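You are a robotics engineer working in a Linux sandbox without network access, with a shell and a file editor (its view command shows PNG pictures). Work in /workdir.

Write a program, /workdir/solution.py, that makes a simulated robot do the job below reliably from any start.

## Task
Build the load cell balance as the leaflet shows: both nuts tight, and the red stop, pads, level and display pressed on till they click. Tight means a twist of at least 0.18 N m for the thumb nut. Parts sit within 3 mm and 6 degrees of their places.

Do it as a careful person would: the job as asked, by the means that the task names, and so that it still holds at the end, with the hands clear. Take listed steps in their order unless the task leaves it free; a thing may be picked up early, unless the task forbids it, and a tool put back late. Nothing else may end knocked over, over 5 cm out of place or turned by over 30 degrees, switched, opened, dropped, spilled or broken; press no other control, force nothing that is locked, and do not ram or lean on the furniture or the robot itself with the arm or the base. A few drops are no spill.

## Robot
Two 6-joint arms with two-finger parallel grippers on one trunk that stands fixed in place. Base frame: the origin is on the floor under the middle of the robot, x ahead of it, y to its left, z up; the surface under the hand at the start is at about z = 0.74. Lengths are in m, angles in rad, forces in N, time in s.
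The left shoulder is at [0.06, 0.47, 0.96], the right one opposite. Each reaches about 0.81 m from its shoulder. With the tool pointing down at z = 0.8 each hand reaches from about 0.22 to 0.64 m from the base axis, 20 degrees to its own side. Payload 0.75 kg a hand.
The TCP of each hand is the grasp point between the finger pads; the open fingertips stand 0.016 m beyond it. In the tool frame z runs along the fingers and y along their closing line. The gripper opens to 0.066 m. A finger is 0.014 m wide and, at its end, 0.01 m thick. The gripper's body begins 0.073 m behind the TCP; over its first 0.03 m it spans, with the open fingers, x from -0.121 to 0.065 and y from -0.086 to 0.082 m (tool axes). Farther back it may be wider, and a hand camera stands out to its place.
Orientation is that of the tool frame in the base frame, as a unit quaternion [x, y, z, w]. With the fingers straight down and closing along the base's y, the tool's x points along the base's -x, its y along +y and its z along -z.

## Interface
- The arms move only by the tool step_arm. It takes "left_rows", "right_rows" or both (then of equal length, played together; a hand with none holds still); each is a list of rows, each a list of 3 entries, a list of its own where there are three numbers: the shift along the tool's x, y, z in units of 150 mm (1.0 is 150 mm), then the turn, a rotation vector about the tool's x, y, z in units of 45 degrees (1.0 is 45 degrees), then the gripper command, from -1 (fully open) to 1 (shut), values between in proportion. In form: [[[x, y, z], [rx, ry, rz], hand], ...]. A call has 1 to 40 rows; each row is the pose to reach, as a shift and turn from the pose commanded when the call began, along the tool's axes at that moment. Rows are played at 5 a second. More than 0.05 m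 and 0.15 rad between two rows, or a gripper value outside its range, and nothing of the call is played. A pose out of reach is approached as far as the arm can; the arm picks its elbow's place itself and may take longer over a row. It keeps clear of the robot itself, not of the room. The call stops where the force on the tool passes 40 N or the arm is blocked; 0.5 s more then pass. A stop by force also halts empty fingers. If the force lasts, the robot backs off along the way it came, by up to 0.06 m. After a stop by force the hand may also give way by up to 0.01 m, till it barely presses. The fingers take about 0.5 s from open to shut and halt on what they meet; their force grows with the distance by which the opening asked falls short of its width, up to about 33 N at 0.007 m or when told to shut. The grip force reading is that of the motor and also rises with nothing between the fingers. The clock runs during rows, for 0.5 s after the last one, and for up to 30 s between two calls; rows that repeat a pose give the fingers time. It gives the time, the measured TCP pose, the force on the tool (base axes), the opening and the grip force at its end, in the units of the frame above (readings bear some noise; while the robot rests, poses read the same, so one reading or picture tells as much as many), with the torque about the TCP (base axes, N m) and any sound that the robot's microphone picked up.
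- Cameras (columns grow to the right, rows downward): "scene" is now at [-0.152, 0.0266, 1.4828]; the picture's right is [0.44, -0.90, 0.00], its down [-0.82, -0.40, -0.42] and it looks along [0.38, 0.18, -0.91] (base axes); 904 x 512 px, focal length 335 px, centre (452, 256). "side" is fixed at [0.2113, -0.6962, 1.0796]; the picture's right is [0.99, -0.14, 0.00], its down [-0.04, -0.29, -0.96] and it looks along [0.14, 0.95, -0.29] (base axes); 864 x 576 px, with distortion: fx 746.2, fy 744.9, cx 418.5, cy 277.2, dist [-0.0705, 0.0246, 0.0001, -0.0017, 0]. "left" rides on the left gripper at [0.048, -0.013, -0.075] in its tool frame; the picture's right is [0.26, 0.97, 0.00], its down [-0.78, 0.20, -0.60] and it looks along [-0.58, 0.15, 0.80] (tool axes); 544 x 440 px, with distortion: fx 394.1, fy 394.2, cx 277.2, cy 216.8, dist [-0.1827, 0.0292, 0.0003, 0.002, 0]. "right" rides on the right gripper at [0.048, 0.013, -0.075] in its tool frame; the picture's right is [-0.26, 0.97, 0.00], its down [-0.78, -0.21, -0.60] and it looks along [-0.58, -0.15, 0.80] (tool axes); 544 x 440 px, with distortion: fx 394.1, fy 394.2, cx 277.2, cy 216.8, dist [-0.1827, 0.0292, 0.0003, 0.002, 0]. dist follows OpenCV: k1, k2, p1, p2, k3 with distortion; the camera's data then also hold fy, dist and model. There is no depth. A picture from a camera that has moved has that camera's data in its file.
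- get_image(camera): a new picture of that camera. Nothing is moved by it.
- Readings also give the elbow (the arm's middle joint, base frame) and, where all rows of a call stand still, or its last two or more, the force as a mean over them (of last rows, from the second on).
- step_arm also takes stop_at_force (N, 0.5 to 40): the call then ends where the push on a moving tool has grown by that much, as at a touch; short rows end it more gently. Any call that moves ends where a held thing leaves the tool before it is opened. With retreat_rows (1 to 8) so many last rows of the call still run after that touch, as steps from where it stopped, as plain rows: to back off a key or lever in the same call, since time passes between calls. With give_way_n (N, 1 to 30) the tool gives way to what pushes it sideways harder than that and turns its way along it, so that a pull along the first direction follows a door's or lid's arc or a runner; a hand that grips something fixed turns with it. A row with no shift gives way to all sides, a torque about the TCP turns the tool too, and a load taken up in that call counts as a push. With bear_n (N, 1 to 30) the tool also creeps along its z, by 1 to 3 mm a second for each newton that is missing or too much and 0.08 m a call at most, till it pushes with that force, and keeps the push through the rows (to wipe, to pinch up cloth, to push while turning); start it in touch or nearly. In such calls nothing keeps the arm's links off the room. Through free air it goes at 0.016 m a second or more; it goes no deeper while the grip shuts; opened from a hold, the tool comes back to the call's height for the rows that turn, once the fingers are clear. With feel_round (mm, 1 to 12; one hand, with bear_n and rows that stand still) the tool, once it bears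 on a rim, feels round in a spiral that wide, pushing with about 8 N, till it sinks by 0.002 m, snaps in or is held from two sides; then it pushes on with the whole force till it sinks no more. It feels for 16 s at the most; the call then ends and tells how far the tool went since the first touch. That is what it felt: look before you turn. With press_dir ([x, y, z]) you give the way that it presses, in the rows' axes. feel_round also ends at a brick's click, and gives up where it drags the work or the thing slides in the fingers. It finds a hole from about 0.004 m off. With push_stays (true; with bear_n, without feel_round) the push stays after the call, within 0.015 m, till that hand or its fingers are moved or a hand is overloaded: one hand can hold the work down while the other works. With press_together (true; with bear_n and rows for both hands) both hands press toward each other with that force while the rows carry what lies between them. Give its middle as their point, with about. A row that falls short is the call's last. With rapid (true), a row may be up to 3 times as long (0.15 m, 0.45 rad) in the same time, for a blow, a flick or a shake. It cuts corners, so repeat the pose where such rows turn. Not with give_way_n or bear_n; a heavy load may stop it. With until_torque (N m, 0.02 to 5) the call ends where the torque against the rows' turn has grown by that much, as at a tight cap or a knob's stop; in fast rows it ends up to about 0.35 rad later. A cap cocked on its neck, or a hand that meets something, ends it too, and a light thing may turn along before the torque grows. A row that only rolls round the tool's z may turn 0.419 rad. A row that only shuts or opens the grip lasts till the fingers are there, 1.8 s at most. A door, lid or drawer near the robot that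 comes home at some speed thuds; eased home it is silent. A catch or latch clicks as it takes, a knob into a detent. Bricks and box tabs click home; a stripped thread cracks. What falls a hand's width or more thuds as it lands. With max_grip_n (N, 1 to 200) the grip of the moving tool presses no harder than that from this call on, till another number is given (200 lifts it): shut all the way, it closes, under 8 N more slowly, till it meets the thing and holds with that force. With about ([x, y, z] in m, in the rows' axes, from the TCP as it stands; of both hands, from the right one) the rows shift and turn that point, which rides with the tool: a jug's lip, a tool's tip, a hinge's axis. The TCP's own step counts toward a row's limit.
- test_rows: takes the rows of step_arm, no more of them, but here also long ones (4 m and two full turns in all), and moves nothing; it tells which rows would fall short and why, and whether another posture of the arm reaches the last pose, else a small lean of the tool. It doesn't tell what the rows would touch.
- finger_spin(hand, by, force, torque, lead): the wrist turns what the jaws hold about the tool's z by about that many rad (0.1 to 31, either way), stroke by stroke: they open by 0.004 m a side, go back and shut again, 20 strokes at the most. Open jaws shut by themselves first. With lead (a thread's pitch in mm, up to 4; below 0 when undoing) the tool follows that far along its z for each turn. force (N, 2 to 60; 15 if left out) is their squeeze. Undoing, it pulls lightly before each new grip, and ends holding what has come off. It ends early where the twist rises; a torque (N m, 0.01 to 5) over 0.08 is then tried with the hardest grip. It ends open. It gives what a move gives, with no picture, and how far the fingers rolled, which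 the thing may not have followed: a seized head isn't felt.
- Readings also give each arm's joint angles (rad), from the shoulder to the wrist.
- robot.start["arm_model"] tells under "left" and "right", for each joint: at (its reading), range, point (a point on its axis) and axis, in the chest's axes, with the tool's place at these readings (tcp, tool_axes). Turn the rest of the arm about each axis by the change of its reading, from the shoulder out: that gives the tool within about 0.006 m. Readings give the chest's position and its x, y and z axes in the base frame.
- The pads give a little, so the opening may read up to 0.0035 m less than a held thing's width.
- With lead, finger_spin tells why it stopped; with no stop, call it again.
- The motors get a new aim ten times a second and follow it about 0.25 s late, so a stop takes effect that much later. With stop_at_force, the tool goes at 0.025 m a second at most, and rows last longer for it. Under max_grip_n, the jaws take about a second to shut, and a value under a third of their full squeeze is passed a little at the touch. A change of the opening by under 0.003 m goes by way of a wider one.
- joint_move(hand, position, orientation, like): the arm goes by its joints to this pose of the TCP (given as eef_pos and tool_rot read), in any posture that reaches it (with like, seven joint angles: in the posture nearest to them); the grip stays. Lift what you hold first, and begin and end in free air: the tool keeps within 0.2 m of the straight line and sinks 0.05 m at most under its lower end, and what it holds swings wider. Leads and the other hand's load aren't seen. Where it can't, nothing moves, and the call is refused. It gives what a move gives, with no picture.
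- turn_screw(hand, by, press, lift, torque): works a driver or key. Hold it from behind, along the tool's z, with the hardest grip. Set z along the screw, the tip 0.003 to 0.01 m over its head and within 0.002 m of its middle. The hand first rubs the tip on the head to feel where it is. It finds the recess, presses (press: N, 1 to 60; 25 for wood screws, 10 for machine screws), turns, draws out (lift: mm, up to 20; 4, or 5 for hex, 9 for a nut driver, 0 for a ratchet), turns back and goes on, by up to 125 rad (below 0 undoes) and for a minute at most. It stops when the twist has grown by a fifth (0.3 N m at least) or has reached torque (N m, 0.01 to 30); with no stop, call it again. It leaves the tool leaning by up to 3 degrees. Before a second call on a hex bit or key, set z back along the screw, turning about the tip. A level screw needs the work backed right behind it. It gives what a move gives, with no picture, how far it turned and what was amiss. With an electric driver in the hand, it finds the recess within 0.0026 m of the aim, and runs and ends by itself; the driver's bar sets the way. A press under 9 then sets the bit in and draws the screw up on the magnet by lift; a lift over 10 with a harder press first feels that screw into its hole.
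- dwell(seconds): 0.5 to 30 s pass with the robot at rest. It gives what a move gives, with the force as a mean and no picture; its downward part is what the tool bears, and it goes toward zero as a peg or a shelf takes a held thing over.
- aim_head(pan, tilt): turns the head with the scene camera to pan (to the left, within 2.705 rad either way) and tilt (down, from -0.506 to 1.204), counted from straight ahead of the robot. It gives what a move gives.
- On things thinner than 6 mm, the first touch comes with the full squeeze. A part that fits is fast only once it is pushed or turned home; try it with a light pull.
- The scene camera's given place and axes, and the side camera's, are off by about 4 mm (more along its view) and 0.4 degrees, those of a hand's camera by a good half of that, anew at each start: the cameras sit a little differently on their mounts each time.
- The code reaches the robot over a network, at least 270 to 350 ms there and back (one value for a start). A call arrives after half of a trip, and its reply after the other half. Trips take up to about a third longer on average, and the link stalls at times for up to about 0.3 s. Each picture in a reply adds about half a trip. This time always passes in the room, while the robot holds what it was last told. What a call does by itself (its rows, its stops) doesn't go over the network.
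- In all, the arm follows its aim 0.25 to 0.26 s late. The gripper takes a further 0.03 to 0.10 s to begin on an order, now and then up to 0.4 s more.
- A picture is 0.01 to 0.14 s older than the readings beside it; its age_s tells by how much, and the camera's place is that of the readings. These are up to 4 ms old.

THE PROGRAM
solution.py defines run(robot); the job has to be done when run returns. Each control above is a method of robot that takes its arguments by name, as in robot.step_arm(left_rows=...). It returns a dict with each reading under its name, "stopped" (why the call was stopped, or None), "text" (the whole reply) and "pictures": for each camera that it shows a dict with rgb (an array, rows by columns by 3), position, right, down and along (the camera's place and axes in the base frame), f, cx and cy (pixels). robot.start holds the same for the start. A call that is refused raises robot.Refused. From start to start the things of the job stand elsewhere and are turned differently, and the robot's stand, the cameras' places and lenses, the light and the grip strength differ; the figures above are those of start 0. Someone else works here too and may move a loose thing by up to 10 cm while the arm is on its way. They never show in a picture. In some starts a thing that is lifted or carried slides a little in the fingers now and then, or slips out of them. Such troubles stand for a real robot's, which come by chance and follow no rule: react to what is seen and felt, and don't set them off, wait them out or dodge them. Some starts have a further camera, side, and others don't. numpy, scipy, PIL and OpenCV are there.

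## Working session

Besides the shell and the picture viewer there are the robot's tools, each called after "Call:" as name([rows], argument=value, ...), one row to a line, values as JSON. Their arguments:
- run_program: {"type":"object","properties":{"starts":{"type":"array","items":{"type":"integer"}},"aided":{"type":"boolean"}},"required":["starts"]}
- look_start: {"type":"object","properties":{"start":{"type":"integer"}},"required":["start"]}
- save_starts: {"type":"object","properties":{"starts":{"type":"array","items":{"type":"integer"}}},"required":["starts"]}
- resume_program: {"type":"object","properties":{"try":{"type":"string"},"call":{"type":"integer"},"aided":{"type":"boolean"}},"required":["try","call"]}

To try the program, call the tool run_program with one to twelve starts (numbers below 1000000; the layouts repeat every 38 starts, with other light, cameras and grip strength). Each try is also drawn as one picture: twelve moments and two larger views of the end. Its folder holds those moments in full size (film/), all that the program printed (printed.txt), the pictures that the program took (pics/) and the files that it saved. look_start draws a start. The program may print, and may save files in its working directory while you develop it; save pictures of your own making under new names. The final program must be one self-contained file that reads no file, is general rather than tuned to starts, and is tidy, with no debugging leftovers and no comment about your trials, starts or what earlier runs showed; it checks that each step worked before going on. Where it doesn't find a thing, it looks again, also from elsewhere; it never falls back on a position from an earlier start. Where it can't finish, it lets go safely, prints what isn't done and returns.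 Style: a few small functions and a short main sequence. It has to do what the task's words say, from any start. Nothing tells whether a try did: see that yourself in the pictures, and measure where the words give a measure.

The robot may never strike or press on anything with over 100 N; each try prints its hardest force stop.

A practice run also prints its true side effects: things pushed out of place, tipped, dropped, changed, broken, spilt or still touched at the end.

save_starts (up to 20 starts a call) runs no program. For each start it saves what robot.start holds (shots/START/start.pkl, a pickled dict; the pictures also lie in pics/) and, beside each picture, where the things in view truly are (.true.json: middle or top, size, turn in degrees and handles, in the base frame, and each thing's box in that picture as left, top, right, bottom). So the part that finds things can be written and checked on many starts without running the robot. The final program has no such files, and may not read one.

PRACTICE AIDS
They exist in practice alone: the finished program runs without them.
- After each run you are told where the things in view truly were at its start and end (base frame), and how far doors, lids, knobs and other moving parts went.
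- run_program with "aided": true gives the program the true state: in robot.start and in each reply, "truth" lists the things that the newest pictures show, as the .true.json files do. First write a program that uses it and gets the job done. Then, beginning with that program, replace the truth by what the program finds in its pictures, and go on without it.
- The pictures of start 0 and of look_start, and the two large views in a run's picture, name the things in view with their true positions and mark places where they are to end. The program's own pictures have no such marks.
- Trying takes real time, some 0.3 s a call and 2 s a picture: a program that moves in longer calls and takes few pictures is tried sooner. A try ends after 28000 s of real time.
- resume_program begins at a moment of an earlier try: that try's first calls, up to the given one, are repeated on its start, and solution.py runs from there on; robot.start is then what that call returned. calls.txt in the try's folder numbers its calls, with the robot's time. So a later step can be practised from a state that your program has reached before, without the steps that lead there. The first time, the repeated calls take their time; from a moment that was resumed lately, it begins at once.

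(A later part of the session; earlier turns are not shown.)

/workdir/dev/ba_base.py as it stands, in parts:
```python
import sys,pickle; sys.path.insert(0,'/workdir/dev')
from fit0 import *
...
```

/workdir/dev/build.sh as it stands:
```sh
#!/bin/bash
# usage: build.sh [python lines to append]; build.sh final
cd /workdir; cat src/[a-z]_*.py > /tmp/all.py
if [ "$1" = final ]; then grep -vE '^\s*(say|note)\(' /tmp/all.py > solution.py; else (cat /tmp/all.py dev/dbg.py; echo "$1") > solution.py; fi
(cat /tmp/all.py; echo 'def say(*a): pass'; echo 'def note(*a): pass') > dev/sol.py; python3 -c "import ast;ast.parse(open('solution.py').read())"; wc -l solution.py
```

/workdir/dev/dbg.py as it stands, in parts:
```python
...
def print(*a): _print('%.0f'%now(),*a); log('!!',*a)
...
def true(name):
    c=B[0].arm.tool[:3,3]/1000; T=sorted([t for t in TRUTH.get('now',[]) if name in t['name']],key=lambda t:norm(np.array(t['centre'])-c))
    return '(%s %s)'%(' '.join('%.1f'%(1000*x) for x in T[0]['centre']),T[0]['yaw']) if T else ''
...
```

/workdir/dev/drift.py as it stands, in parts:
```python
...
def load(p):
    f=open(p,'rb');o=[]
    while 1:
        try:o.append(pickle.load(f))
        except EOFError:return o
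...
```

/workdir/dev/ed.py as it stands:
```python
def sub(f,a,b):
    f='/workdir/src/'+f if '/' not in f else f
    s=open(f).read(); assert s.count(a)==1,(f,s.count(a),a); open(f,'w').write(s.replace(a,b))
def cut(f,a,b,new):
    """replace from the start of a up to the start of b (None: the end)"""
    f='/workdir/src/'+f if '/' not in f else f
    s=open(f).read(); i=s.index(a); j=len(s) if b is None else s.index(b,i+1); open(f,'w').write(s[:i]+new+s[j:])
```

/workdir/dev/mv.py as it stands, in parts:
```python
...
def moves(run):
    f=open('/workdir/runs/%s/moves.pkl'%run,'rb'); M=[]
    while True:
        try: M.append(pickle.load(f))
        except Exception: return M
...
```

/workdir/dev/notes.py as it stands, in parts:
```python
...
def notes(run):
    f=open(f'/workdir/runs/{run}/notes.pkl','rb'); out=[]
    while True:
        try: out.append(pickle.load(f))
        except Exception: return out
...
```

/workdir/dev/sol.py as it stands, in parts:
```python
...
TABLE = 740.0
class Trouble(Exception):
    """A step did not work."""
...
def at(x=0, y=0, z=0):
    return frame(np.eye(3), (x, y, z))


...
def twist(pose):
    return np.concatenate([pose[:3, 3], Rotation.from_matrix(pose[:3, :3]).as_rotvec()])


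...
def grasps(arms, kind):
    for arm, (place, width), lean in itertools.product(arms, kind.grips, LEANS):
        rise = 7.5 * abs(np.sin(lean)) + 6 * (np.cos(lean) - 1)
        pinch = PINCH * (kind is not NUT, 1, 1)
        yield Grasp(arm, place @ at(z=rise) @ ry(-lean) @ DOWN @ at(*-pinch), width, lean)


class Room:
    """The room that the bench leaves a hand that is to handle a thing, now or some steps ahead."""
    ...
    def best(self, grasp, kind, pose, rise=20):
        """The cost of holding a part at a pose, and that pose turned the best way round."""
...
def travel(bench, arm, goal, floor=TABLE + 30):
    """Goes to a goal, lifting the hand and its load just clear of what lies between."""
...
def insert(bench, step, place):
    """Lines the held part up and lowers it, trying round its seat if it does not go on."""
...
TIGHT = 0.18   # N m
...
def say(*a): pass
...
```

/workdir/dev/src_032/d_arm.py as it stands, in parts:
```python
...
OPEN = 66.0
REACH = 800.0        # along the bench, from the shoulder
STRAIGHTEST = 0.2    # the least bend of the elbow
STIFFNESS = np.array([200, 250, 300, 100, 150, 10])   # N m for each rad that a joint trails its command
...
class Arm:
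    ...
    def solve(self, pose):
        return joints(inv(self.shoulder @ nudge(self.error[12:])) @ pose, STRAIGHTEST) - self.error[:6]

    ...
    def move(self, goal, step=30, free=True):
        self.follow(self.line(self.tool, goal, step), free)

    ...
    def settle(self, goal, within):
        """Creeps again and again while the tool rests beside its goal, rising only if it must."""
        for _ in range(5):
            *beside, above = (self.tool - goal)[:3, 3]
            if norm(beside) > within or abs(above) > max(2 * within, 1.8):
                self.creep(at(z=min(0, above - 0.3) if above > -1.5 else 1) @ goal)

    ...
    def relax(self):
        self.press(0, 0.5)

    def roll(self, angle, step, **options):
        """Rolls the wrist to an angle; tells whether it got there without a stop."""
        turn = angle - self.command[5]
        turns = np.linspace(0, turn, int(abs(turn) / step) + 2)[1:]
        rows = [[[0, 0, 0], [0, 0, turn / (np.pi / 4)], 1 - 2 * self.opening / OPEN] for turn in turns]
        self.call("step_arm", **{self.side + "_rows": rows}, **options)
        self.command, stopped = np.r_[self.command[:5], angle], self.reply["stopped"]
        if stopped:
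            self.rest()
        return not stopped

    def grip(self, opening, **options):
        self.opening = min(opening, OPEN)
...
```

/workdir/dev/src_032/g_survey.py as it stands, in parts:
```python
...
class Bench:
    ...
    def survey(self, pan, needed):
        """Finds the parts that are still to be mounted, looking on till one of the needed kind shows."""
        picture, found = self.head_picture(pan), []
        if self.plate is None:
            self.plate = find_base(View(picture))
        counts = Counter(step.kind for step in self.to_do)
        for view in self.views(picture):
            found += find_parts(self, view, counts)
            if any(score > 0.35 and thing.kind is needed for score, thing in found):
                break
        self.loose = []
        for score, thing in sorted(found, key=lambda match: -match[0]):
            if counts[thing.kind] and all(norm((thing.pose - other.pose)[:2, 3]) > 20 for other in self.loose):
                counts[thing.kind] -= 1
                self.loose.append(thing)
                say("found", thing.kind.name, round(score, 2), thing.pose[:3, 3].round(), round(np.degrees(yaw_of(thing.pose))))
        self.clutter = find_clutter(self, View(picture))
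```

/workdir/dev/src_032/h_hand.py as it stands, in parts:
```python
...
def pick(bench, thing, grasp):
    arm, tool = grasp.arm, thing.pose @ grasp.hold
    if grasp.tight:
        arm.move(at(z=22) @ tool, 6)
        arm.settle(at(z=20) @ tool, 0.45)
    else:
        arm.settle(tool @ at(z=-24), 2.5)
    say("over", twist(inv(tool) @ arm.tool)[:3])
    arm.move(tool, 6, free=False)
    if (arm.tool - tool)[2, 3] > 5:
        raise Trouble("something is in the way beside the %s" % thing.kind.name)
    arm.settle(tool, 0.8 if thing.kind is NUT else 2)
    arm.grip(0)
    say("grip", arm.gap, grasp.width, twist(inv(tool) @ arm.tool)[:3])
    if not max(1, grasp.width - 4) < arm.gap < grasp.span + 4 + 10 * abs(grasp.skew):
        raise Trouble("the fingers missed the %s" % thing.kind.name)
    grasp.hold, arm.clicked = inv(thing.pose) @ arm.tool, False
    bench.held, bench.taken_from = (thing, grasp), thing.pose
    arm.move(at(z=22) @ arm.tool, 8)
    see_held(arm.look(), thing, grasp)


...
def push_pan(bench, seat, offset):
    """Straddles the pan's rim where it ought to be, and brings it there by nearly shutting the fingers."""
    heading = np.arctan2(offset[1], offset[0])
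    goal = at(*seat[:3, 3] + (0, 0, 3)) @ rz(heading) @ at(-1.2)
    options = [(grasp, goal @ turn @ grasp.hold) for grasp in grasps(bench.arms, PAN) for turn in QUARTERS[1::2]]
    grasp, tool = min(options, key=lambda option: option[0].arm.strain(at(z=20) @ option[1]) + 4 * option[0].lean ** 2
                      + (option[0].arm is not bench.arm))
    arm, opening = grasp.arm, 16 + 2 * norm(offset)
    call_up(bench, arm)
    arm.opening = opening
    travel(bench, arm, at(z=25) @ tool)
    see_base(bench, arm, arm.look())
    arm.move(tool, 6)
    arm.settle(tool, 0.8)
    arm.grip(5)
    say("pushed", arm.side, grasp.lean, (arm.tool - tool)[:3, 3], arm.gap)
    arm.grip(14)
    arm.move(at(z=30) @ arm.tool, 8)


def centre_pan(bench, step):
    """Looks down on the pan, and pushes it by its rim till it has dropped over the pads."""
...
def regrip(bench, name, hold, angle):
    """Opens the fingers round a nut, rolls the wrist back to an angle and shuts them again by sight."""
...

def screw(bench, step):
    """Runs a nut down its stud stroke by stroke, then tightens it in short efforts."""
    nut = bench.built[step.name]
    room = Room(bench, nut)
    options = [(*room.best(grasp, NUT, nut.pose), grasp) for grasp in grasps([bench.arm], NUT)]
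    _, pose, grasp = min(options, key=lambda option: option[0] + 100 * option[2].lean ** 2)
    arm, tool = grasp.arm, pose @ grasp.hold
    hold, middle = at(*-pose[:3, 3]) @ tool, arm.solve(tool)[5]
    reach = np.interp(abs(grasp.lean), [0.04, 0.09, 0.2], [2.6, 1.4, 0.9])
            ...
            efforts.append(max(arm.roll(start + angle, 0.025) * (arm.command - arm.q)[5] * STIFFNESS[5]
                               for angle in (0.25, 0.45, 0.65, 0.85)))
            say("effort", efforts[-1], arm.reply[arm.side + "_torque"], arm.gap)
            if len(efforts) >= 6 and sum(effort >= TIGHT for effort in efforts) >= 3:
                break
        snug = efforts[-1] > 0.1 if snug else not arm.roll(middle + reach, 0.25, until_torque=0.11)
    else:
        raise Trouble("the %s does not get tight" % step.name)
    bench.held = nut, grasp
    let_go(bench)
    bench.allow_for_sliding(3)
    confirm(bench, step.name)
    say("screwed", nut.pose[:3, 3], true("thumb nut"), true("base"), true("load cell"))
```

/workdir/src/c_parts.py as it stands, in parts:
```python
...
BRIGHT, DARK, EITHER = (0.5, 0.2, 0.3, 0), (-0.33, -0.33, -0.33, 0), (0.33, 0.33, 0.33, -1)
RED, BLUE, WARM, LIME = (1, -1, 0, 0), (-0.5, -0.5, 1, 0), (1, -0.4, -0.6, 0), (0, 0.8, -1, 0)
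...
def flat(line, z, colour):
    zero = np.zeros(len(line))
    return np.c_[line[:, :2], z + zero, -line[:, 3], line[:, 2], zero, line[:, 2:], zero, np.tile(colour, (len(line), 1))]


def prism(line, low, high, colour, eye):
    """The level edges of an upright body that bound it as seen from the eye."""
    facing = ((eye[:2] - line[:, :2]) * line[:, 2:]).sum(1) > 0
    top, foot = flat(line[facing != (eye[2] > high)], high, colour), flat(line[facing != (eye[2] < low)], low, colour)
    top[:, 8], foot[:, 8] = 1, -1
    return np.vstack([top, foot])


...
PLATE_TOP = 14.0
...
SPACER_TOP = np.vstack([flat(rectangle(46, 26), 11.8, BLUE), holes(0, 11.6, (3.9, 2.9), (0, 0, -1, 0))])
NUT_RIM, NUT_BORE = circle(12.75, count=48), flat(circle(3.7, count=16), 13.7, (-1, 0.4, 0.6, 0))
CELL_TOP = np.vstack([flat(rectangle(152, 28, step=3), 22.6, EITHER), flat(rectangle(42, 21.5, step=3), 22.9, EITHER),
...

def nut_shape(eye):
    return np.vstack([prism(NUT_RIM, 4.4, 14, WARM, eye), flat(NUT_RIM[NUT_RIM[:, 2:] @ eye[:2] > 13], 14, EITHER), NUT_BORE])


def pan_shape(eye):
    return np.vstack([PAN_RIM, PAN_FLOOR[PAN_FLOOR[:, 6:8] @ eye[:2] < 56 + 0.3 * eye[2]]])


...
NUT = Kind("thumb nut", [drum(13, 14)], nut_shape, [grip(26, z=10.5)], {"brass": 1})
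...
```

```bash
cd /workdir; cat > /tmp/e.py <<'E'
import sys; sys.path.insert(0,'/workdir/dev')
from ed import *
sub('c_parts.py','13.7, (-1, 0.4, 0.6, 0))','13.7, (-1, 0.4, 0.6, -0.5))')
cut('c_parts.py','def nut_shape','def pan_shape','''def nut_shape(eye):
    rim = prism(NUT_RIM, 4.4, 14, WARM, eye)
    rim[rim[:, 2] == 14, -1] = 0.5   # glare can turn its top white
    return np.vstack([rim, flat(NUT_RIM[NUT_RIM[:, 2:] @ eye[:2] > 13], 14, EITHER), NUT_BORE])


''')
E
python3 /tmp/e.py; cat > dev/shares.py <<'E'
import glob,pickle,sys,numpy as np
from collections import defaultdict
S=defaultdict(list)
for p in sys.argv[1:]:
  for r in sorted(glob.glob('/workdir/runs/%03d_*'%int(p))):
    f=open(r+'/notes.pkl','rb'); i=0
    while True:
        try: d=pickle.load(f)
        except Exception: break
        if d['kind']!='base': S[d['kind'],d['tag'].split()[0]].append((round(d['share'],2),'%s/%s:%d'%(p,r.split('start')[1],i)))
        i+=1
for k,v in sorted(S.items()):
    v.sort(); print(*k,len(v),'med',v[len(v)//2][0],'|',*['%.2f@%s'%x for x in v[:6]])
E
python3 dev/shares.py 28 31 32
```

```text
carrier built 553 med 0.83 | 0.00@28/78:182 0.00@28/78:184 0.00@28/80:194 0.00@28/81:263 0.00@28/81:265 0.00@28/82:306
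carrier held 138 med 0.71 | 0.50@32/110:84 0.51@32/113:88 0.56@32/113:91 0.58@32/113:87 0.59@28/88:74 0.61@28/81:95
carrier sight 103 med 0.81 | 0.00@28/81:73 0.02@31/104:75 0.06@32/110:80 0.60@28/81:78 0.60@28/82:91 0.60@32/103:76
display built 32 med 0.85 | 0.75@31/95:175 0.75@32/79:206 0.78@31/106:191 0.79@28/78:177 0.80@28/93:199 0.80@31/100:197
display held 165 med 0.89 | 0.72@32/79:78 0.74@28/78:168 0.74@28/83:80 0.76@31/96:79 0.77@28/87:166 0.77@31/99:173
display sight 153 med 0.85 | 0.18@32/111:141 0.60@28/94:187 0.61@28/81:75 0.67@28/91:299 0.67@32/103:170 0.68@28/81:74
level built 33 med 0.76 | 0.60@28/81:245 0.68@28/82:286 0.68@28/92:276 0.69@28/78:165 0.69@28/80:178 0.69@31/100:180
level held 135 med 0.9 | 0.67@31/100:168 0.67@32/136:216 0.69@28/82:280 0.71@28/92:270 0.71@31/104:179 0.72@32/79:191
level sight 86 med 0.96 | 0.76@28/81:237 0.79@28/81:238 0.81@28/81:236 0.82@32/79:169 0.86@28/78:158 0.86@28/91:290
load cell built 218 med 0.64 | 0.00@28/78:77 0.00@28/78:80 0.00@28/80:78 0.00@28/80:81 0.00@28/81:100 0.00@28/81:82
load cell held 115 med 0.77 | 0.21@32/97:40 0.62@28/81:34 0.62@28/85:34 0.64@28/78:34 0.64@31/101:34 0.65@32/136:40
load cell sight 109 med 0.85 | 0.02@28/80:29 0.17@32/113:32 0.62@28/78:29 0.65@32/136:36 0.68@28/81:29 0.69@28/78:30
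pad built 135 med 1.0 | 0.86@28/81:175 0.86@28/81:221 0.88@28/82:162 0.93@28/91:129 0.95@28/78:117 0.95@28/85:117
pad held 535 med 1.0 | 0.63@28/88:132 0.65@32/77:127 0.68@28/81:168 0.69@31/95:126 0.70@32/136:205 0.74@28/93:151
pad sight 348 med 1.0 | 0.00@32/111:129 0.60@32/136:32 0.74@32/145:163 0.79@28/78:144 0.79@32/102:182 0.79@32/112:153
pan built 61 med 0.83 | 0.66@32/103:198 0.67@32/103:195 0.68@31/99:196 0.69@32/103:192 0.70@31/100:206 0.74@28/91:318
pan sight 93 med 0.95 | 0.26@28/88:182 0.64@28/88:185 0.68@28/88:181 0.68@31/100:200 0.68@31/104:206 0.71@28/83:197
red stop built 36 med 0.95 | 0.68@28/85:18 0.71@28/93:18 0.71@32/102:22 0.74@31/107:18 0.76@28/91:18 0.79@32/97:21
red stop held 117 med 1.0 | 0.68@32/77:15 0.83@31/109:16 0.83@32/113:12 0.84@32/103:13 0.85@28/93:13 0.85@31/104:12
red stop sight 84 med 0.95 | 0.00@32/77:11 0.74@28/83:10 0.76@31/105:11 0.79@32/97:11 0.82@31/109:11 0.82@32/97:10
spacer built 75 med 0.82 | 0.08@31/108:75 0.13@31/108:71 0.21@31/108:73 0.21@31/108:77 0.63@31/109:76 0.70@32/97:96
spacer held 235 med 0.67 | 0.00@31/108:69 0.54@31/96:22 0.55@31/101:24 0.55@31/101:26 0.55@31/109:25 0.56@31/108:24
spacer sight 180 med 0.92 | 0.00@28/82:78 0.01@31/101:20 0.01@31/107:20 0.29@31/108:80 0.30@31/108:78 0.37@31/108:79
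thumb nut built 1155 med 0.84 | 0.48@31/107:67 0.52@32/110:50 0.58@31/95:95 0.63@28/82:69 0.68@28/81:48 0.68@28/82:55
thumb nut held 258 med 0.81 | 0.44@32/110:44 0.62@31/96:94 0.62@32/77:42 0.63@28/92:139 0.65@28/82:43 0.66@31/109:43
thumb nut sight 199 med 0.89 | 0.05@28/92:38 0.30@32/110:95 0.45@32/110:41 0.46@32/110:94 0.47@32/110:39 0.52@32/110:93
```

```bash
cd /workdir; cat dev/eff2.py; python3 dev/eff2.py 32 31 | cut -c1-260; grep -n "screw\|regrip\|effort\|stopped" runs/032_start102/log.txt | sed -n 1,200p | awk 'NR>22' | cut -c1-170 | head -70
```

```text
import sys,glob,re
for d in sorted(sum((glob.glob('/workdir/runs/%s*'%r) for r in sys.argv[1:]),[])):
    out=[];y=None;cur=None
    for l in open(d+'/log.txt'):
        if l.startswith('  screw '): lean=l.split()[1]; cur=[]; ys=[]
        m=re.search(r'\(\S+ \S+ (\S+) (\S+)\)',l)
        if l.startswith('  regrip') and m: y=float(m[2])
        if l.startswith('  effort'): cur.append(float(l.split()[1])); ys.append(y)
        if l.startswith('  screwed'):
            if m: ys.append(float(m[2]))
            out.append('%4s %s | %s'%(lean[:-2],' '.join('%2d'%round(100*e) for e in cur),' '.join('%d'%((a-b+180)%360-180) for a,b in zip(ys,ys[1:]) if a is not None)))
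    print(d.split('_start')[1].rjust(3),'   '.join(o.ljust(48) for o in out))
169:  screwed [476.53 111.6  786.84] (487.0 113.0 795.0 147.0) (465.0 30.0 768.0 -90.0) (488.0 60.0 791.0 -90.0)
242:  screw 15.0 0.09 0.9 [ 0.85  1.21  0.49 -0.02  1.16  0.09]
244:  regrip [-1.83  1.09 -1.15] [477.84   6.57 815.1 ] 26.0 (488.0 7.0 822.0 60.0) (465.0 30.0 768.0 -90.0)
246:  regrip [-1.91  0.7   0.87] [477.78   6.36 814.53] 25.4 (488.0 7.0 821.0 -43.0) (465.0 30.0 768.0 -90.0)
248:  regrip [-1.64  0.22 -1.84] [478.23   6.21 814.25] 25.6 (488.0 7.0 821.0 -148.0) (465.0 30.0 768.0 -90.0)
250:  regrip [-2.33  1.31  1.14] [478.07   6.13 814.12] 25.7 (488.0 7.0 821.0 112.0) (465.0 30.0 768.0 -90.0)
252:  regrip [-1.77  0.78 -0.08] [478.16   6.29 813.71] 25.5 (488.0 7.0 820.0 4.0) (466.0 30.0 768.0 -90.0)
254:  regrip [-2.19  1.1   0.88] [478.62   6.46 813.27] 26.2 (488.0 7.0 820.0 -103.0) (466.0 30.0 768.0 -90.0)
256:  regrip [-1.42  0.5  -1.08] [478.68   6.27 813.  ] 25.9 (488.0 7.0 820.0 150.0) (466.0 30.0 768.0 -90.0)
258:  regrip [-1.87  3.02  4.06] [478.69   6.28 812.67] 25.2 (489.0 7.0 820.0 48.0) (466.0 30.0 768.0 -90.0)
260:  regrip [-1.84  1.56  2.2 ] [479.02   6.51 812.59] 25.8 (489.0 7.0 819.0 -61.0) (466.0 30.0 768.0 -90.0)
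262:  regrip [-7.89 10.83  9.67] [479.29   6.28 812.45] 0.0 (489.0 7.0 819.0 -176.0) (467.0 30.0 768.0 -90.0)
266:  screw 15.0 0.08 0.9 [ 0.85  1.23  0.45 -0.02  1.17  0.08]
268:  regrip [-2.01  2.21  3.83] [478.78   6.62 811.68] 25.0 (490.0 7.0 819.0 162.0) (467.0 30.0 768.0 -90.0)
269:   stopped: stopped in row 8 (right hand): the held thing left the tool; the commanded pose is now the
271:  regrip [-0.46  1.56  0.56] [479.13   7.14 811.61] 25.0 (491.0 8.0 819.0 77.0) (468.0 31.0 768.0 -89.0)
272:  effort 0.17 [-0.52, 0.01, 0.02] 24.5
274:  regrip [-0.31  3.9   3.95] [479.09   7.25 811.71] 24.9 (491.0 8.0 819.0 32.0) (468.0 31.0 768.0 -89.0)
275:  effort 0.16 [-0.31, -0.06, 0.05] 24.7
277:  regrip [ 0.07  0.6  -1.96] [479.18   7.1  811.54] 24.9 (491.0 8.0 818.0 -23.0) (468.0 31.0 768.0 -89.0)
278:  effort 0.18 [-0.28, -0.37, 0.03] 25.1
280:  regrip [ 3.61  2.57 11.1 ] [479.25   6.94 811.33] 0.0 (491.0 8.0 818.0 -67.0) (468.0 31.0 768.0 -89.0)
284:  screw 15.0 0.08 0.9 [ 0.85  1.24  0.45 -0.02  1.18  0.08]
286:  regrip [-0.99  2.39  3.96] [478.99   7.02 810.99] 25.0 (491.0 7.0 818.0 -89.0) (468.0 31.0 768.0 -89.0)
288:  regrip [-0.92  0.93 -1.19] [479.46   7.04 810.38] 25.9 (492.0 8.0 818.0 166.0) (469.0 31.0 768.0 -89.0)
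290:  regrip [-1.27 -0.3   0.36] [479.74   7.16 810.57] 26.0 (492.0 8.0 818.0 71.0) (469.0 31.0 768.0 -89.0)
292:  regrip [-1.27  0.51 -0.38] [479.91   6.97 810.19] 25.8 (492.0 8.0 817.0 -40.0) (469.0 31.0 768.0 -89.0)
294:  regrip [-1.13  0.65 -0.8 ] [479.9    6.92 809.83] 26.0 (492.0 8.0 817.0 -148.0) (469.0 31.0 768.0 -89.0)
296:  regrip [-1.23  2.26  3.38] [480.12   7.25 809.45] 25.2 (492.0 8.0 817.0 115.0) (469.0 31.0 768.0 -89.0)
298:  regrip [-1.53  2.2   0.68] [480.5    7.   809.14] 25.4 (493.0 8.0 816.0 6.0) (469.0 31.0 768.0 -89.0)
300:  regrip [-1.34  0.33  0.54] [480.58   7.15 808.96] 25.9 (493.0 8.0 816.0 -104.0) (470.0 31.0 768.0 -89.0)
302:  regrip [-8.04 11.59  9.25] [480.79   7.21 808.58] 0.1 (493.0 8.0 816.0 157.0) (470.0 31.0 768.0 -89.0)
306:  screw 15.0 0.07 0.9 [ 0.85  1.26  0.41 -0.02  1.19  0.07]
308:  regrip [-1.19  0.91  3.88] [481.26   7.39 808.58] 25.3 (494.0 8.0 816.0 151.0) (471.0 31.0 768.0 -89.0)
309:   stopped: stopped in row 3 (right hand): the torque grew by the amount asked; the commanded pose is 
311:  regrip [-0.21  0.74  0.5 ] [481.34   7.22 808.67] 25.0 (494.0 8.0 816.0 128.0) (471.0 31.0 768.0 -89.0)
312:  effort 0.29 [-0.31, -0.1, 0.24] 24.9
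314:  regrip [-0.72  2.27  5.28] [481.49   7.61 808.67] 24.8 (494.0 8.0 816.0 124.0) (471.0 31.0 768.0 -89.0)
315:   stopped: stopped in row 8 (right hand): the held thing left the tool; the commanded pose is now the
316:  effort 0.27 [0.07, -0.04, -0.03] 0.0
318:  regrip [-0.14  0.79  4.73] [480.87   6.78 808.65] 24.6 (494.0 7.0 816.0 119.0) (470.0 30.0 768.0 -89.0)
319:  effort 0.28 [-0.05, -0.35, 0.34] 24.6
321:  regrip [0.18 3.32 5.85] [480.8    6.47 808.61] 24.7 (494.0 7.0 816.0 118.0) (470.0 30.0 768.0 -89.0)
322:   stopped: stopped in row 8 (right hand): the held thing left the tool; the commanded pose is now the
323:  effort 0.27 [-0.24, 0.19, -0.02] 0.1
325:  regrip [-0.5   1.43  5.88] [480.73   6.66 808.29] 24.8 (493.0 7.0 816.0 116.0) (470.0 30.0 768.0 -89.0)
326:  effort 0.25 [-0.37, 0.17, 0.23] 24.2
328:  regrip [ 0.08  0.31 -1.58] [480.68   6.63 808.53] 24.7 (494.0 7.0 816.0 115.0) (471.0 30.0 768.0 -89.0)
329:  effort 0.3 [-0.29, -0.16, 0.23] 24.8
332:  screwed [476.85   6.11 808.43] (493.0 7.0 816.0 114.0) (470.0 30.0 768.0 -89.0) (492.0 60.0 791.0 -89.0)
```

```bash
cd /workdir; python3 dev/eff2.py 032 031 | cut -c1-200; cat dev/mvs.py; grep -n "!!" runs/032_start102/log.txt
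```

```text
100    0 23 29 23 21 21 26 | 12 2 2 2 1 2                 2 30 31 31 25 24 35 | 9 2 2 2 1 2            
101    0 25 24 30 29 26 27 | 18 3 2 1 2 1                 2 30 21 29 29 27 28 | 6 2 2 2 2 1            
104    0 21 20 17 18 25 18 | 13 2 2 1 2 1                 0 27 24 24 17 17 22 | 10 2 2 1 2 1           
105    0 31 21 25 28 28 33 | 12 2 2 2 1 2                 0 27 25 27 30 23 32 | 11 3 2 2 2 1           
106    0 20 31 23 25 31 28 | 16 2 1 2 2 1                 5 26 22 25 22 25 25 | 6 2 2 1 2 1            
107    0 25 34 32 24 26 30 | 19 3 2 2 1 2                 2 23 23 25 26 28 26 | 16 3 2 2 2 1           
108    0 21 21 21 20 23 23 | 11 3 1 2 2 1           
109    0 26 22 26 22 26 22 | 6 3 1 2 1 2                  0 30 25 24 28 26 24 | 14 3 2 1 2 1           
 95    0 26 28 21 26 19 29 | 18 2 2 2 1 2                 0 32 26 24 23 26 25 | 5 3 1 2 2 1            
 96    0 35 31 33 34 32 30 | 21 2 3 2 1 2                 0 31 36 32 29 25 27 | 6 2 3 2 1 2            
 98    0 29 31 27 24 30 23 | 10 2 2 1 2 1                15 14 12 13 13 11 14 17 11 11 13 11 15 11 12 20 16 11 18 14 17 15 13 11 15 22 28 | 50 40 49 46 44 50 42 39 45 50 42 47 47 44 49 42 46 50 41 46 
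 99    0 26 31 31 29 27 26 | 21 3 2 2 1 2                 0 28 23 30 23 29 36 | 18 3 2 2 1 2           
102    2 21 27 27 32 29 22 | 17 3 2 1 2 1                15 29 27 28 27 25 30 | 4 5 1 2 1 1            
103    0 23 29 23 31 30 29 | 12 2 2 1 2 1                 0 26 24 27 34 17 20 | 8 2 2 1 2 1            
110    0 30 29 34 34 30 39 | 2 2 2 1 2 1            
111    0 28 23 20 23 25 29 | 9 2 2 2 1 1                  5 32 25 23 22 27 20 | 10 2 1 2 1 1           
112    0 33 21 29 25 35 32 | 9 2 2 1 2 1                  0 29 24 26 24 32 25 | 16 2 2 2 1 2           
113    0 25 25 20 25 19 21 | 20 2 1 2 1 2                 0 24 23 18 22 24 25 | 13 2 2 2 1 2           
136    0 23 28 27 23 19 22 | 6 2 1 2 1 1                 15 22 18 21 19 19 16 | 11 3 2 2 1 1           
145    0 25 28 23 33 33 25 | 7 2 2 2 1 1                  2 22 31 26 25 25 22 | 20 2 2 2 1 1           
 77    0 32 35 28 30 24 32 | 7 2 2 2 2 1                  5 27 27 20 28 28 26 | 17 3 2 1 2 1           
 79    0 24 17 21 19 24 23 | 4 2 2 1 1 2                  2 19 18 18 27 23 22 | 11 2 2 2 1 1           
 86    0 24 20 20 23 23 24 | 11 2 1 2 1 1                 0 26 21 19 17 19 22 | 2 2 2 2 1 2            
 97    5 27 27 22 30 30 24 | 13 2 2 2 2 1                 7 10 26 25 29 24 19 | 47 26 2 2 2 2          
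import pickle,sys,numpy as np
np.set_printoptions(precision=1,suppress=True,linewidth=200)
def load(p):
    f=open(p,'rb');o=[]
    while 1:
        try:o.append(pickle.load(f))
        except EOFError:return o
M=load('/workdir/runs/%s/moves.pkl'%sys.argv[1]); t0,t1=map(float,sys.argv[2:4]); last={}
f=lambda v:' '.join('%5.1f'%x for x in v*1000)
for m in M:
    p=last.get(m['side'])
    if t0<m['t']<t1 and p: print('%4.0f'%m['t'],m['side'][0],'%-16s'%'/'.join(w[:6] for w in m['who'][1:3]),'dc',f(np.clip(m['command']-p['command'],-.099,.099)),'| dq',f(np.clip(m['q']-p['q'],-.099,.099)),'| c-q',f(m['command']-m['q']),'|',(m['lag'][:,[0,1,2,4]].T.ravel()*1000).round().astype(int))
    last[m['side']]=m
263:!! second nut: the fingers missed the second nut
281:!! second nut: the fingers missed the second nut
303:!! second nut: the fingers missed the second nut
503:!! The balance is built.
```

```bash
cd /workdir; ls runs/032_start102/ runs/032_start102/film | head -50; tail -5 runs/032_start102/printed.txt | cut -c1-600; python3 - <<'E'
import pickle
f=open('runs/032_start102/notes.pkl','rb')
while 1:
    try: d=pickle.load(f)
    except EOFError: break
    if d['kind']=='thumb nut': last=d
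print([t for t in last['truth'] if 'nut' in t['name']])
E
python3 - <<'E'
import pickle,numpy as np
np.set_printoptions(precision=1,suppress=True,linewidth=200)
f=open('/workdir/runs/032_start102/moves.pkl','rb');M=[]
while 1:
    try:M.append(pickle.load(f))
    except EOFError:break
i=[k for k,m in enumerate(M) if m['gap']<1 and 'regrip' in m['who']]
print(i)
for k in i[:2]:
  for j in range(k-7,k+1):
    m,p=M[j],M[j-1]; print('%.0f'%m['t'],m['who'][1:3],'dc',(m['command']-p['command'])*1000,'dq',(m['q']-p['q'])*1000,'c-q',(m['command']-m['q'])*1000,m['q'][2].round(2))
  print()
E
```

```text
runs/032_start102/:
calls.txt
carrier.pkl
display.pkl
film
film.png
first nut.pkl
first spacer.pkl
level.pkl
load cell.pkl
log.txt
moves.pkl
notes.pkl
pad 1.pkl
pad 2.pkl
pad 3.pkl
pad 4.pkl
pan.pkl
pics
printed.txt
red stop.pkl
second nut.pkl
second spacer.pkl
solution.py

runs/032_start102/film:
00_0s.png
01_48s.png
02_103s.png
03_197s.png
04_315s.png
05_488s.png
06_709s.png
07_884s.png
08_1091s.png
09_1417s.png
10_1754s.png
11_2125s.png
1071 second nut: the fingers missed the second nut
1203 second nut: the fingers missed the second nut
1393 second nut: the fingers missed the second nut
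2125 The balance is built.
[{'name': 'thumb nut', 'centre': [0.491, 0.113, 0.795], 'size': [0.026, 0.026, 0.014], 'yaw': 149.0, 'tilt': 0, 'foot_top_z': [0.788, 0.802]}, {'name': 'thumb nut', 'centre': [0.493, 0.007, 0.816], 'size': [0.026, 0.026, 0.014], 'yaw': 114.0, 'tilt': 0, 'foot_top_z': [0.809, 0.823]}]
[393, 405, 451, 538, 570, 594]
1055 ['screw', 'do'] dc [    0.      0.      0.      0.      0.  -1784.6] dq [   -0.3    -0.3     0.1     1.1    -0.7 -1776.7] c-q [  0.2 -32.4  -0.4  -2.7  -8.8  -5.4] 0.45
1058 ['creep', 'settle'] dc [  4.8  37.6 -25.2   2.2  17.7   2.3] dq [  1.6  11.1  -8.5   1.3   3.4 -10.1] c-q [  3.4  -5.9 -17.   -1.8   5.5   7. ] 0.44
1060 ['creep', 'settle'] dc [ 0.1  2.1  4.5  0.2 -2.5  0.6] dq [ 1.4 12.7 -5.6 -5.   1.   5.5] c-q [  2.1 -16.5  -6.9   3.4   2.1   2.1] 0.43
1063 ['creep', 'settle'] dc [  1.5 -39.7  -5.6  -5.    6.    1.9] dq [ -0.6  -3.3 -14.5   2.8  11.8  -4.4] c-q [  4.2 -52.9   1.9  -4.3  -3.7   8.4] 0.42
1066 ['creep', 'settle'] dc [ -0.5  46.1 -14.5   2.8   9.6  -0.7] dq [ 2.4  5.5 -2.8 -1.2  1.6  7. ] c-q [  1.3 -12.2  -9.7  -0.4   4.3   0.7] 0.42
1068 ['creep', 'settle'] dc [-3.7  1.9 -2.8 -1.2  3.5 -3.3] dq [-0.3  2.  -2.6 -2.   2.6  0.1] c-q [ -2.1 -12.3  -9.9   0.4   5.2  -2.7] 0.41
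1070 ['relax', 'regrip'] dc [  2.3 -19.9  -2.6  -2.   -4.5   3.7] dq [ -0.2   0.6 -19.7   0.2   9.   -2.1] c-q [  0.3 -32.8   7.2  -1.8  -8.3   3. ] 0.39
1071 ['regrip', 'screw'] dc [0. 0. 0. 0. 0. 0.] dq [17.5 -2.8 -2.7 11.5  9.4  3.5] c-q [-17.2 -30.    9.9 -13.3 -17.8  -0.5] 0.39

1082 ['regrip', 'screw'] dc [ 0.  0.  0. -0.  0. -0.] dq [ 0.1  1.7 -4.3 -0.   2.6  0. ] c-q [ -0.8 -30.9   4.1   0.6  -9.7   0.5] 0.4
1084 ['screw', 'do'] dc [   0.     0.     0.     0.     0.  -901.3] dq [  -1.4    0.5    1.7    4.2   -4.7 -897.3] c-q [  0.5 -31.5   2.4  -3.6  -5.   -3.5] 0.4
1088 ['creep', 'settle'] dc [  2.7 -16.1  50.4   4.3 -42.5   2.8] dq [  2.4   2.8  43.4  -0.7 -36.    1.9] c-q [  0.9 -50.4   9.5   1.3 -11.4  -2.6] 0.44
1091 ['creep', 'settle'] dc [ -3.7  46.6 -19.8  -2.7  18.9  -3.8] dq [ -1.1  14.6 -17.2  -2.9  20.7  -4.9] c-q [ -1.6 -18.3   6.9   1.5 -13.3  -1.5] 0.43
1092 ['relax', 'regrip'] dc [  1.7 -15.  -17.2  -2.9  10.4   2. ] dq [ 0.5 -0.2 -8.2 -0.2  2.5  0.4] c-q [ -0.4 -33.1  -2.1  -1.2  -5.4   0.1] 0.42
1094 ['regrip', 'screw'] dc [ 0. -0.  0.  0. -0. -0.] dq [ 4.3 -2.7  6.6  3.5  0.1  0.7] c-q [ -4.7 -30.4  -8.6  -4.7  -5.5  -0.6] 0.43
1099 ['do', 'insist'] dc [ -14.8   20.5    9.    -9.8    5.8 1788.7] dq [ -18.6   -8.2   -2.4  -17.7    1.7 1789.8] c-q [-0.9 -1.8  2.8  3.2 -1.4 -1.6] 0.42
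1100 ['relax', 'regrip'] dc [  1.  -31.5 -13.1  -4.6  -1.5   2.1] dq [  0.1   3.4 -11.6   0.4  10.9  -0.3] c-q [ -0.1 -36.7   1.3  -1.8 -13.8   0.8] 0.41
```

```bash
cd /workdir; cat > /tmp/e.py <<'E'
import sys; sys.path.insert(0,'/workdir/dev')
from ed import *
sub('d_arm.py','''        """Rolls the wrist to an angle; tells whether it got there without a stop."""''','''        """Rolls the wrist to an angle; tells what stopped it, if anything."""''')
sub('d_arm.py','''        return not stopped

    def grip''','''        return stopped or ""

    def grip''')
sub('h_hand.py','''    arm.settle(tool, 0.8)
    arm.relax()
    arm.grip(0)
    say("regrip"''','''    arm.settle(tool, 0.8)
    for _ in range(2):
        arm.relax()
        if norm((arm.tool - tool)[:3, 3]) < 2.5:
            break
        arm.settle(tool, 0.8)
    arm.grip(0)
    say("regrip"''')
cut('h_hand.py','def screw(bench','    bench.held = nut, grasp','''def run_down(bench, name, hold, middle, reach):
    """Turns a nut stroke by stroke till it is snug."""
    for _ in range(int(30 / reach)):
        regrip(bench, name, hold, middle - reach)
        if "torque" in bench.arm.roll(middle + reach, 0.25, until_torque=0.11):
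            return


def tighten(bench, name, hold, middle):
    """Gives a snug nut short efforts; tells whether it stood fast against the twist that is asked."""
    arm, efforts, heights = bench.arm, [], []
    for count in range(10):
        start = middle - 0.35 - 0.13 * (count % 3)
        regrip(bench, name, hold, start)
        heights.append(bench.built[name].pose[2, 3])
        efforts.append(max(0 if arm.roll(start + angle, 0.025) else (arm.command - arm.q)[5] * STIFFNESS[5]
                           for angle in (0.25, 0.45, 0.65, 0.85)))
        say("effort", efforts[-1], arm.reply[arm.side + "_torque"], arm.gap)
        if max(efforts) < 0.1:
            return False
    say("tightened", np.array(heights) - heights[0])
    return sum(effort >= TIGHT for effort in efforts) >= 4 and np.mean(heights[:3]) - np.mean(heights[-3:]) < 0.45


def screw(bench, step):
    """Runs a nut down its stud and tightens it."""
    nut = bench.built[step.name]
    room = Room(bench, nut)
    options = [(*room.best(grasp, NUT, nut.pose), grasp) for grasp in grasps([bench.arm], NUT)]
    _, pose, grasp = min(options, key=lambda option: option[0] + 100 * option[2].lean ** 2)
    arm, tool = grasp.arm, pose @ grasp.hold
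    hold, middle = at(*-pose[:3, 3]) @ tool, arm.solve(tool)[5]
    reach = np.interp(abs(grasp.lean), [0.04, 0.09, 0.2], [2.6, 1.4, 0.9])
    say("screw", np.degrees(grasp.lean), middle, reach, arm.solve(tool))
    arm.opening = 42
    travel(bench, arm, at(z=12) @ tool)
    for _ in range(4):
        run_down(bench, step.name, hold, middle, reach)
        if tighten(bench, step.name, hold, middle):
            break
    else:
        raise Trouble("the %s does not get tight" % step.name)
''')
sub('h_hand.py','''    say("over", twist(inv(tool) @ arm.tool)[:3])
    arm.move(tool, 6, free=False)
    if (arm.tool - tool)[2, 3] > 5:
''','''    say("over", twist(inv(tool) @ arm.tool)[:3])
    if norm((inv(tool) @ arm.tool)[:2, 3]) < 5 + 22 * abs(grasp.lean) * grasp.tight:
        arm.move(tool, 6, free=False)
    if (arm.tool - tool)[2, 3] > 5:
''')
sub('g_survey.py','''        self.loose = []
        for score, thing in sorted(found, key=lambda match: -match[0]):
''','''        known = [thing for thing in self.loose if thing not in self.misses and thing.pose[2, 3] < TABLE + PLATE_TOP + 4]
        self.loose = []
        for score, match in sorted(found + [(0.2, thing) for thing in known], key=lambda match: -match[0]):
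            thing = next((old for old in known if old.kind is match.kind and norm((old.pose - match.pose)[:2, 3]) < 12), match)
''')
sub('c_parts.py','REACH = 800.0 ','REACH = 790.0 ')
E
grep -n "over" runs/032_start145/log.txt | head -30; grep -h "^  over" runs/03[12]*/log.txt | python3 -c "
import sys,re,numpy as np
v=np.array([[float(x) for x in re.findall(r'-?\d+\.\d*',l)] for l in sys.stdin]); r=np.hypot(v[:,0],v[:,1]); print(len(v)); print(v[np.argsort(-r)[:12]])"
```

```text
30:  over [  0.8   -0.9  -24.04]
51:  over [ -4.79   2.46 -36.59]
72:  over [ -1.04   1.15 -25.72]
99:  over [ -0.39   0.06 -27.09]
122:  over [  0.97  -0.18 -28.22]
129:  over [ -1.38   0.42 -27.6 ]
187:  over [ -2.27   1.3  -25.04]
211:  over [  1.68   0.07 -24.19]
218:  over [  0.3    0.14 -26.32]
240:  over [  2.66   0.31 -22.99]
247:  over [  0.35   1.47 -27.12]
305:  over [  0.23  -0.66 -27.71]
326:  over [ -0.54   0.59 -24.47]
346:  over [  0.45  -0.03 -27.65]
367:  over [  4.2   -1.4  -21.94]
378:  over [  1.9    1.31 -23.09]
385:  over [  0.98   0.3  -25.25]
407:  over [ -0.88  -1.41 -24.21]
428:  over [  0.42   0.32 -24.33]
435:  over [  0.42  -1.35 -26.29]
456:  over [ -0.89   0.43 -24.34]
383
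[[-1.252e+01 -4.700e-01 -1.473e+01]
 [-4.790e+00  2.460e+00 -3.659e+01]
 [ 4.200e+00 -1.400e+00 -2.194e+01]
 [ 4.000e-01 -3.790e+00 -2.467e+01]
 [-3.450e+00  1.170e+00 -2.710e+01]
 [ 3.580e+00  1.700e-01 -2.129e+01]
 [ 1.360e+00 -2.720e+00 -2.336e+01]
 [-2.890e+00  1.000e-02 -2.841e+01]
 [-2.730e+00 -7.000e-02 -2.778e+01]
 [-2.520e+00 -1.000e+00 -2.577e+01]
 [ 2.660e+00  3.100e-01 -2.299e+01]
 [-2.270e+00  1.300e+00 -2.504e+01]]
```

```bash
cd /workdir; cat > /tmp/e2.py <<'E'
import sys; sys.path.insert(0,'/workdir/dev')
from ed import *
cut('h_hand.py','''    if grasp.tight:
        arm.move(at(z=22)''','''    if (arm.tool - tool)[2, 3] > 5:''','''    hover = at(z=20) @ tool if grasp.tight else tool @ at(z=-24)
    if grasp.tight:
        arm.move(at(z=2) @ hover, 6)
    arm.settle(hover, 0.45 if grasp.tight else 2.5)
    say("over", twist(inv(tool) @ arm.tool)[:3])
    if norm((arm.tool - hover)[:3, 3]) < 8:
        arm.move(tool, 6, free=False)
''')
E
python3 /tmp/e.py && python3 /tmp/e2.py; ls shots | wc -l; python3 - <<'E'
import glob,json,numpy as np
o=[]
for f in glob.glob('/workdir/shots/*/pics/*scene.true.json'):
    T=json.load(open(f)); T=T if isinstance(T,list) else T.get('things',T)
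    for t in T:
        c=np.array(t['centre'])*1000
        o.append((round(min(np.hypot(c[0]-60,c[1]-s) for s in (470,-470))),t['name'],f.split('/')[3],c.round()))
names={}
for x in sorted(o,key=lambda x:-x[0]): names.setdefault(x[1],x)
for v in names.values(): print(v)
E
```

```text
38
(754, 'balance leaflet', '29', array([703.,  77., 873.]))
(726, 'pan pad', '31', array([634., -25., 749.]))
(719, 'overload stop', '33', array([634.,  37., 746.]))
(703, 'thumb nut', '28', array([584.,  -2., 747.]))
(696, 'display module', '22', array([619., -56., 751.]))
(691, 'blue spacer', '32', array([571.,   5., 746.]))
(668, 'bubble level', '5', array([555.,  21., 748.]))
(627, 'round pan', '27', array([552., -81., 753.]))
(605, 'balance base', '21', array([465., -20., 768.]))
(538, 'bar load cell', '36', array([550., 247., 765.]))
(500, 'pan carrier', '11', array([ 437., -141.,  748.]))
(479, 'white load cell carton', '12', array([535., 528., 748.]))
(402, 'red weight tin', '18', array([445., 585., 748.]))
(376, 'yellow tipped slug', '13', array([ 400., -310.,  760.]))
(375, 'check weight body', '13', array([ 435., -460.,  788.]))
(350, 'green tipped slug', '22', array([ 405., -410.,  760.]))
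(345, 'blue weight case', '30', array([400., 530., 748.]))Traceback (most recent call last):
  File "/tmp/e.py", line 78, in <module>
    sub('c_parts.py','REACH = 800.0 ','REACH = 790.0 ')
    ~~~^^^^^^^^^^^^^^^^^^^^^^^^^^^^^^^^^^^^^^^^^^^^^^^^
  File "/workdir/dev/ed.py", line 3, in sub
    s=open(f).read(); assert s.count(a)==1,(f,s.count(a),a); open(f,'w').write(s.replace(a,b))
                             ^^^^^^^^^^^^^
AssertionError: ('/workdir/src/c_parts.py', 0, 'REACH = 800.0 ')
```

```bash
cd /workdir; python3 /tmp/e2.py; sed -i 's/^REACH = 800.0 /REACH = 770.0 /' src/d_arm.py; grep -n "^REACH" src/d_arm.py; dev/build.sh; python3 -m pyflakes /tmp/all.py 2>/dev/null | grep -v "say\|note\|true" | head; diff -r dev/src_032 src | grep -c '^[<>]'; sed -n 1,60p runs/031_start108/log.txt | head -0; grep -n "!!" runs/031_start108/log.txt
```

```text
6:REACH = 770.0        # along the bench, from the shoulder
1550 solution.py
84
166:!! second spacer: the spacer is not to be seen in the fingers
175:!! second spacer: the second spacer is not to be seen on its seat
188:!! second spacer: the spacer is not where it seemed to be
201:!! second spacer: the spacer is not where it seemed to be
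214:!! second spacer: the spacer is not where it seemed to be
227:!! second spacer: the spacer is not where it seemed to be
240:!! second spacer: the spacer is not where it seemed to be
242:!! Not done: second spacer, carrier, second nut, pad 1, pad 2, pad 3, pad 4, level, display, pan
```

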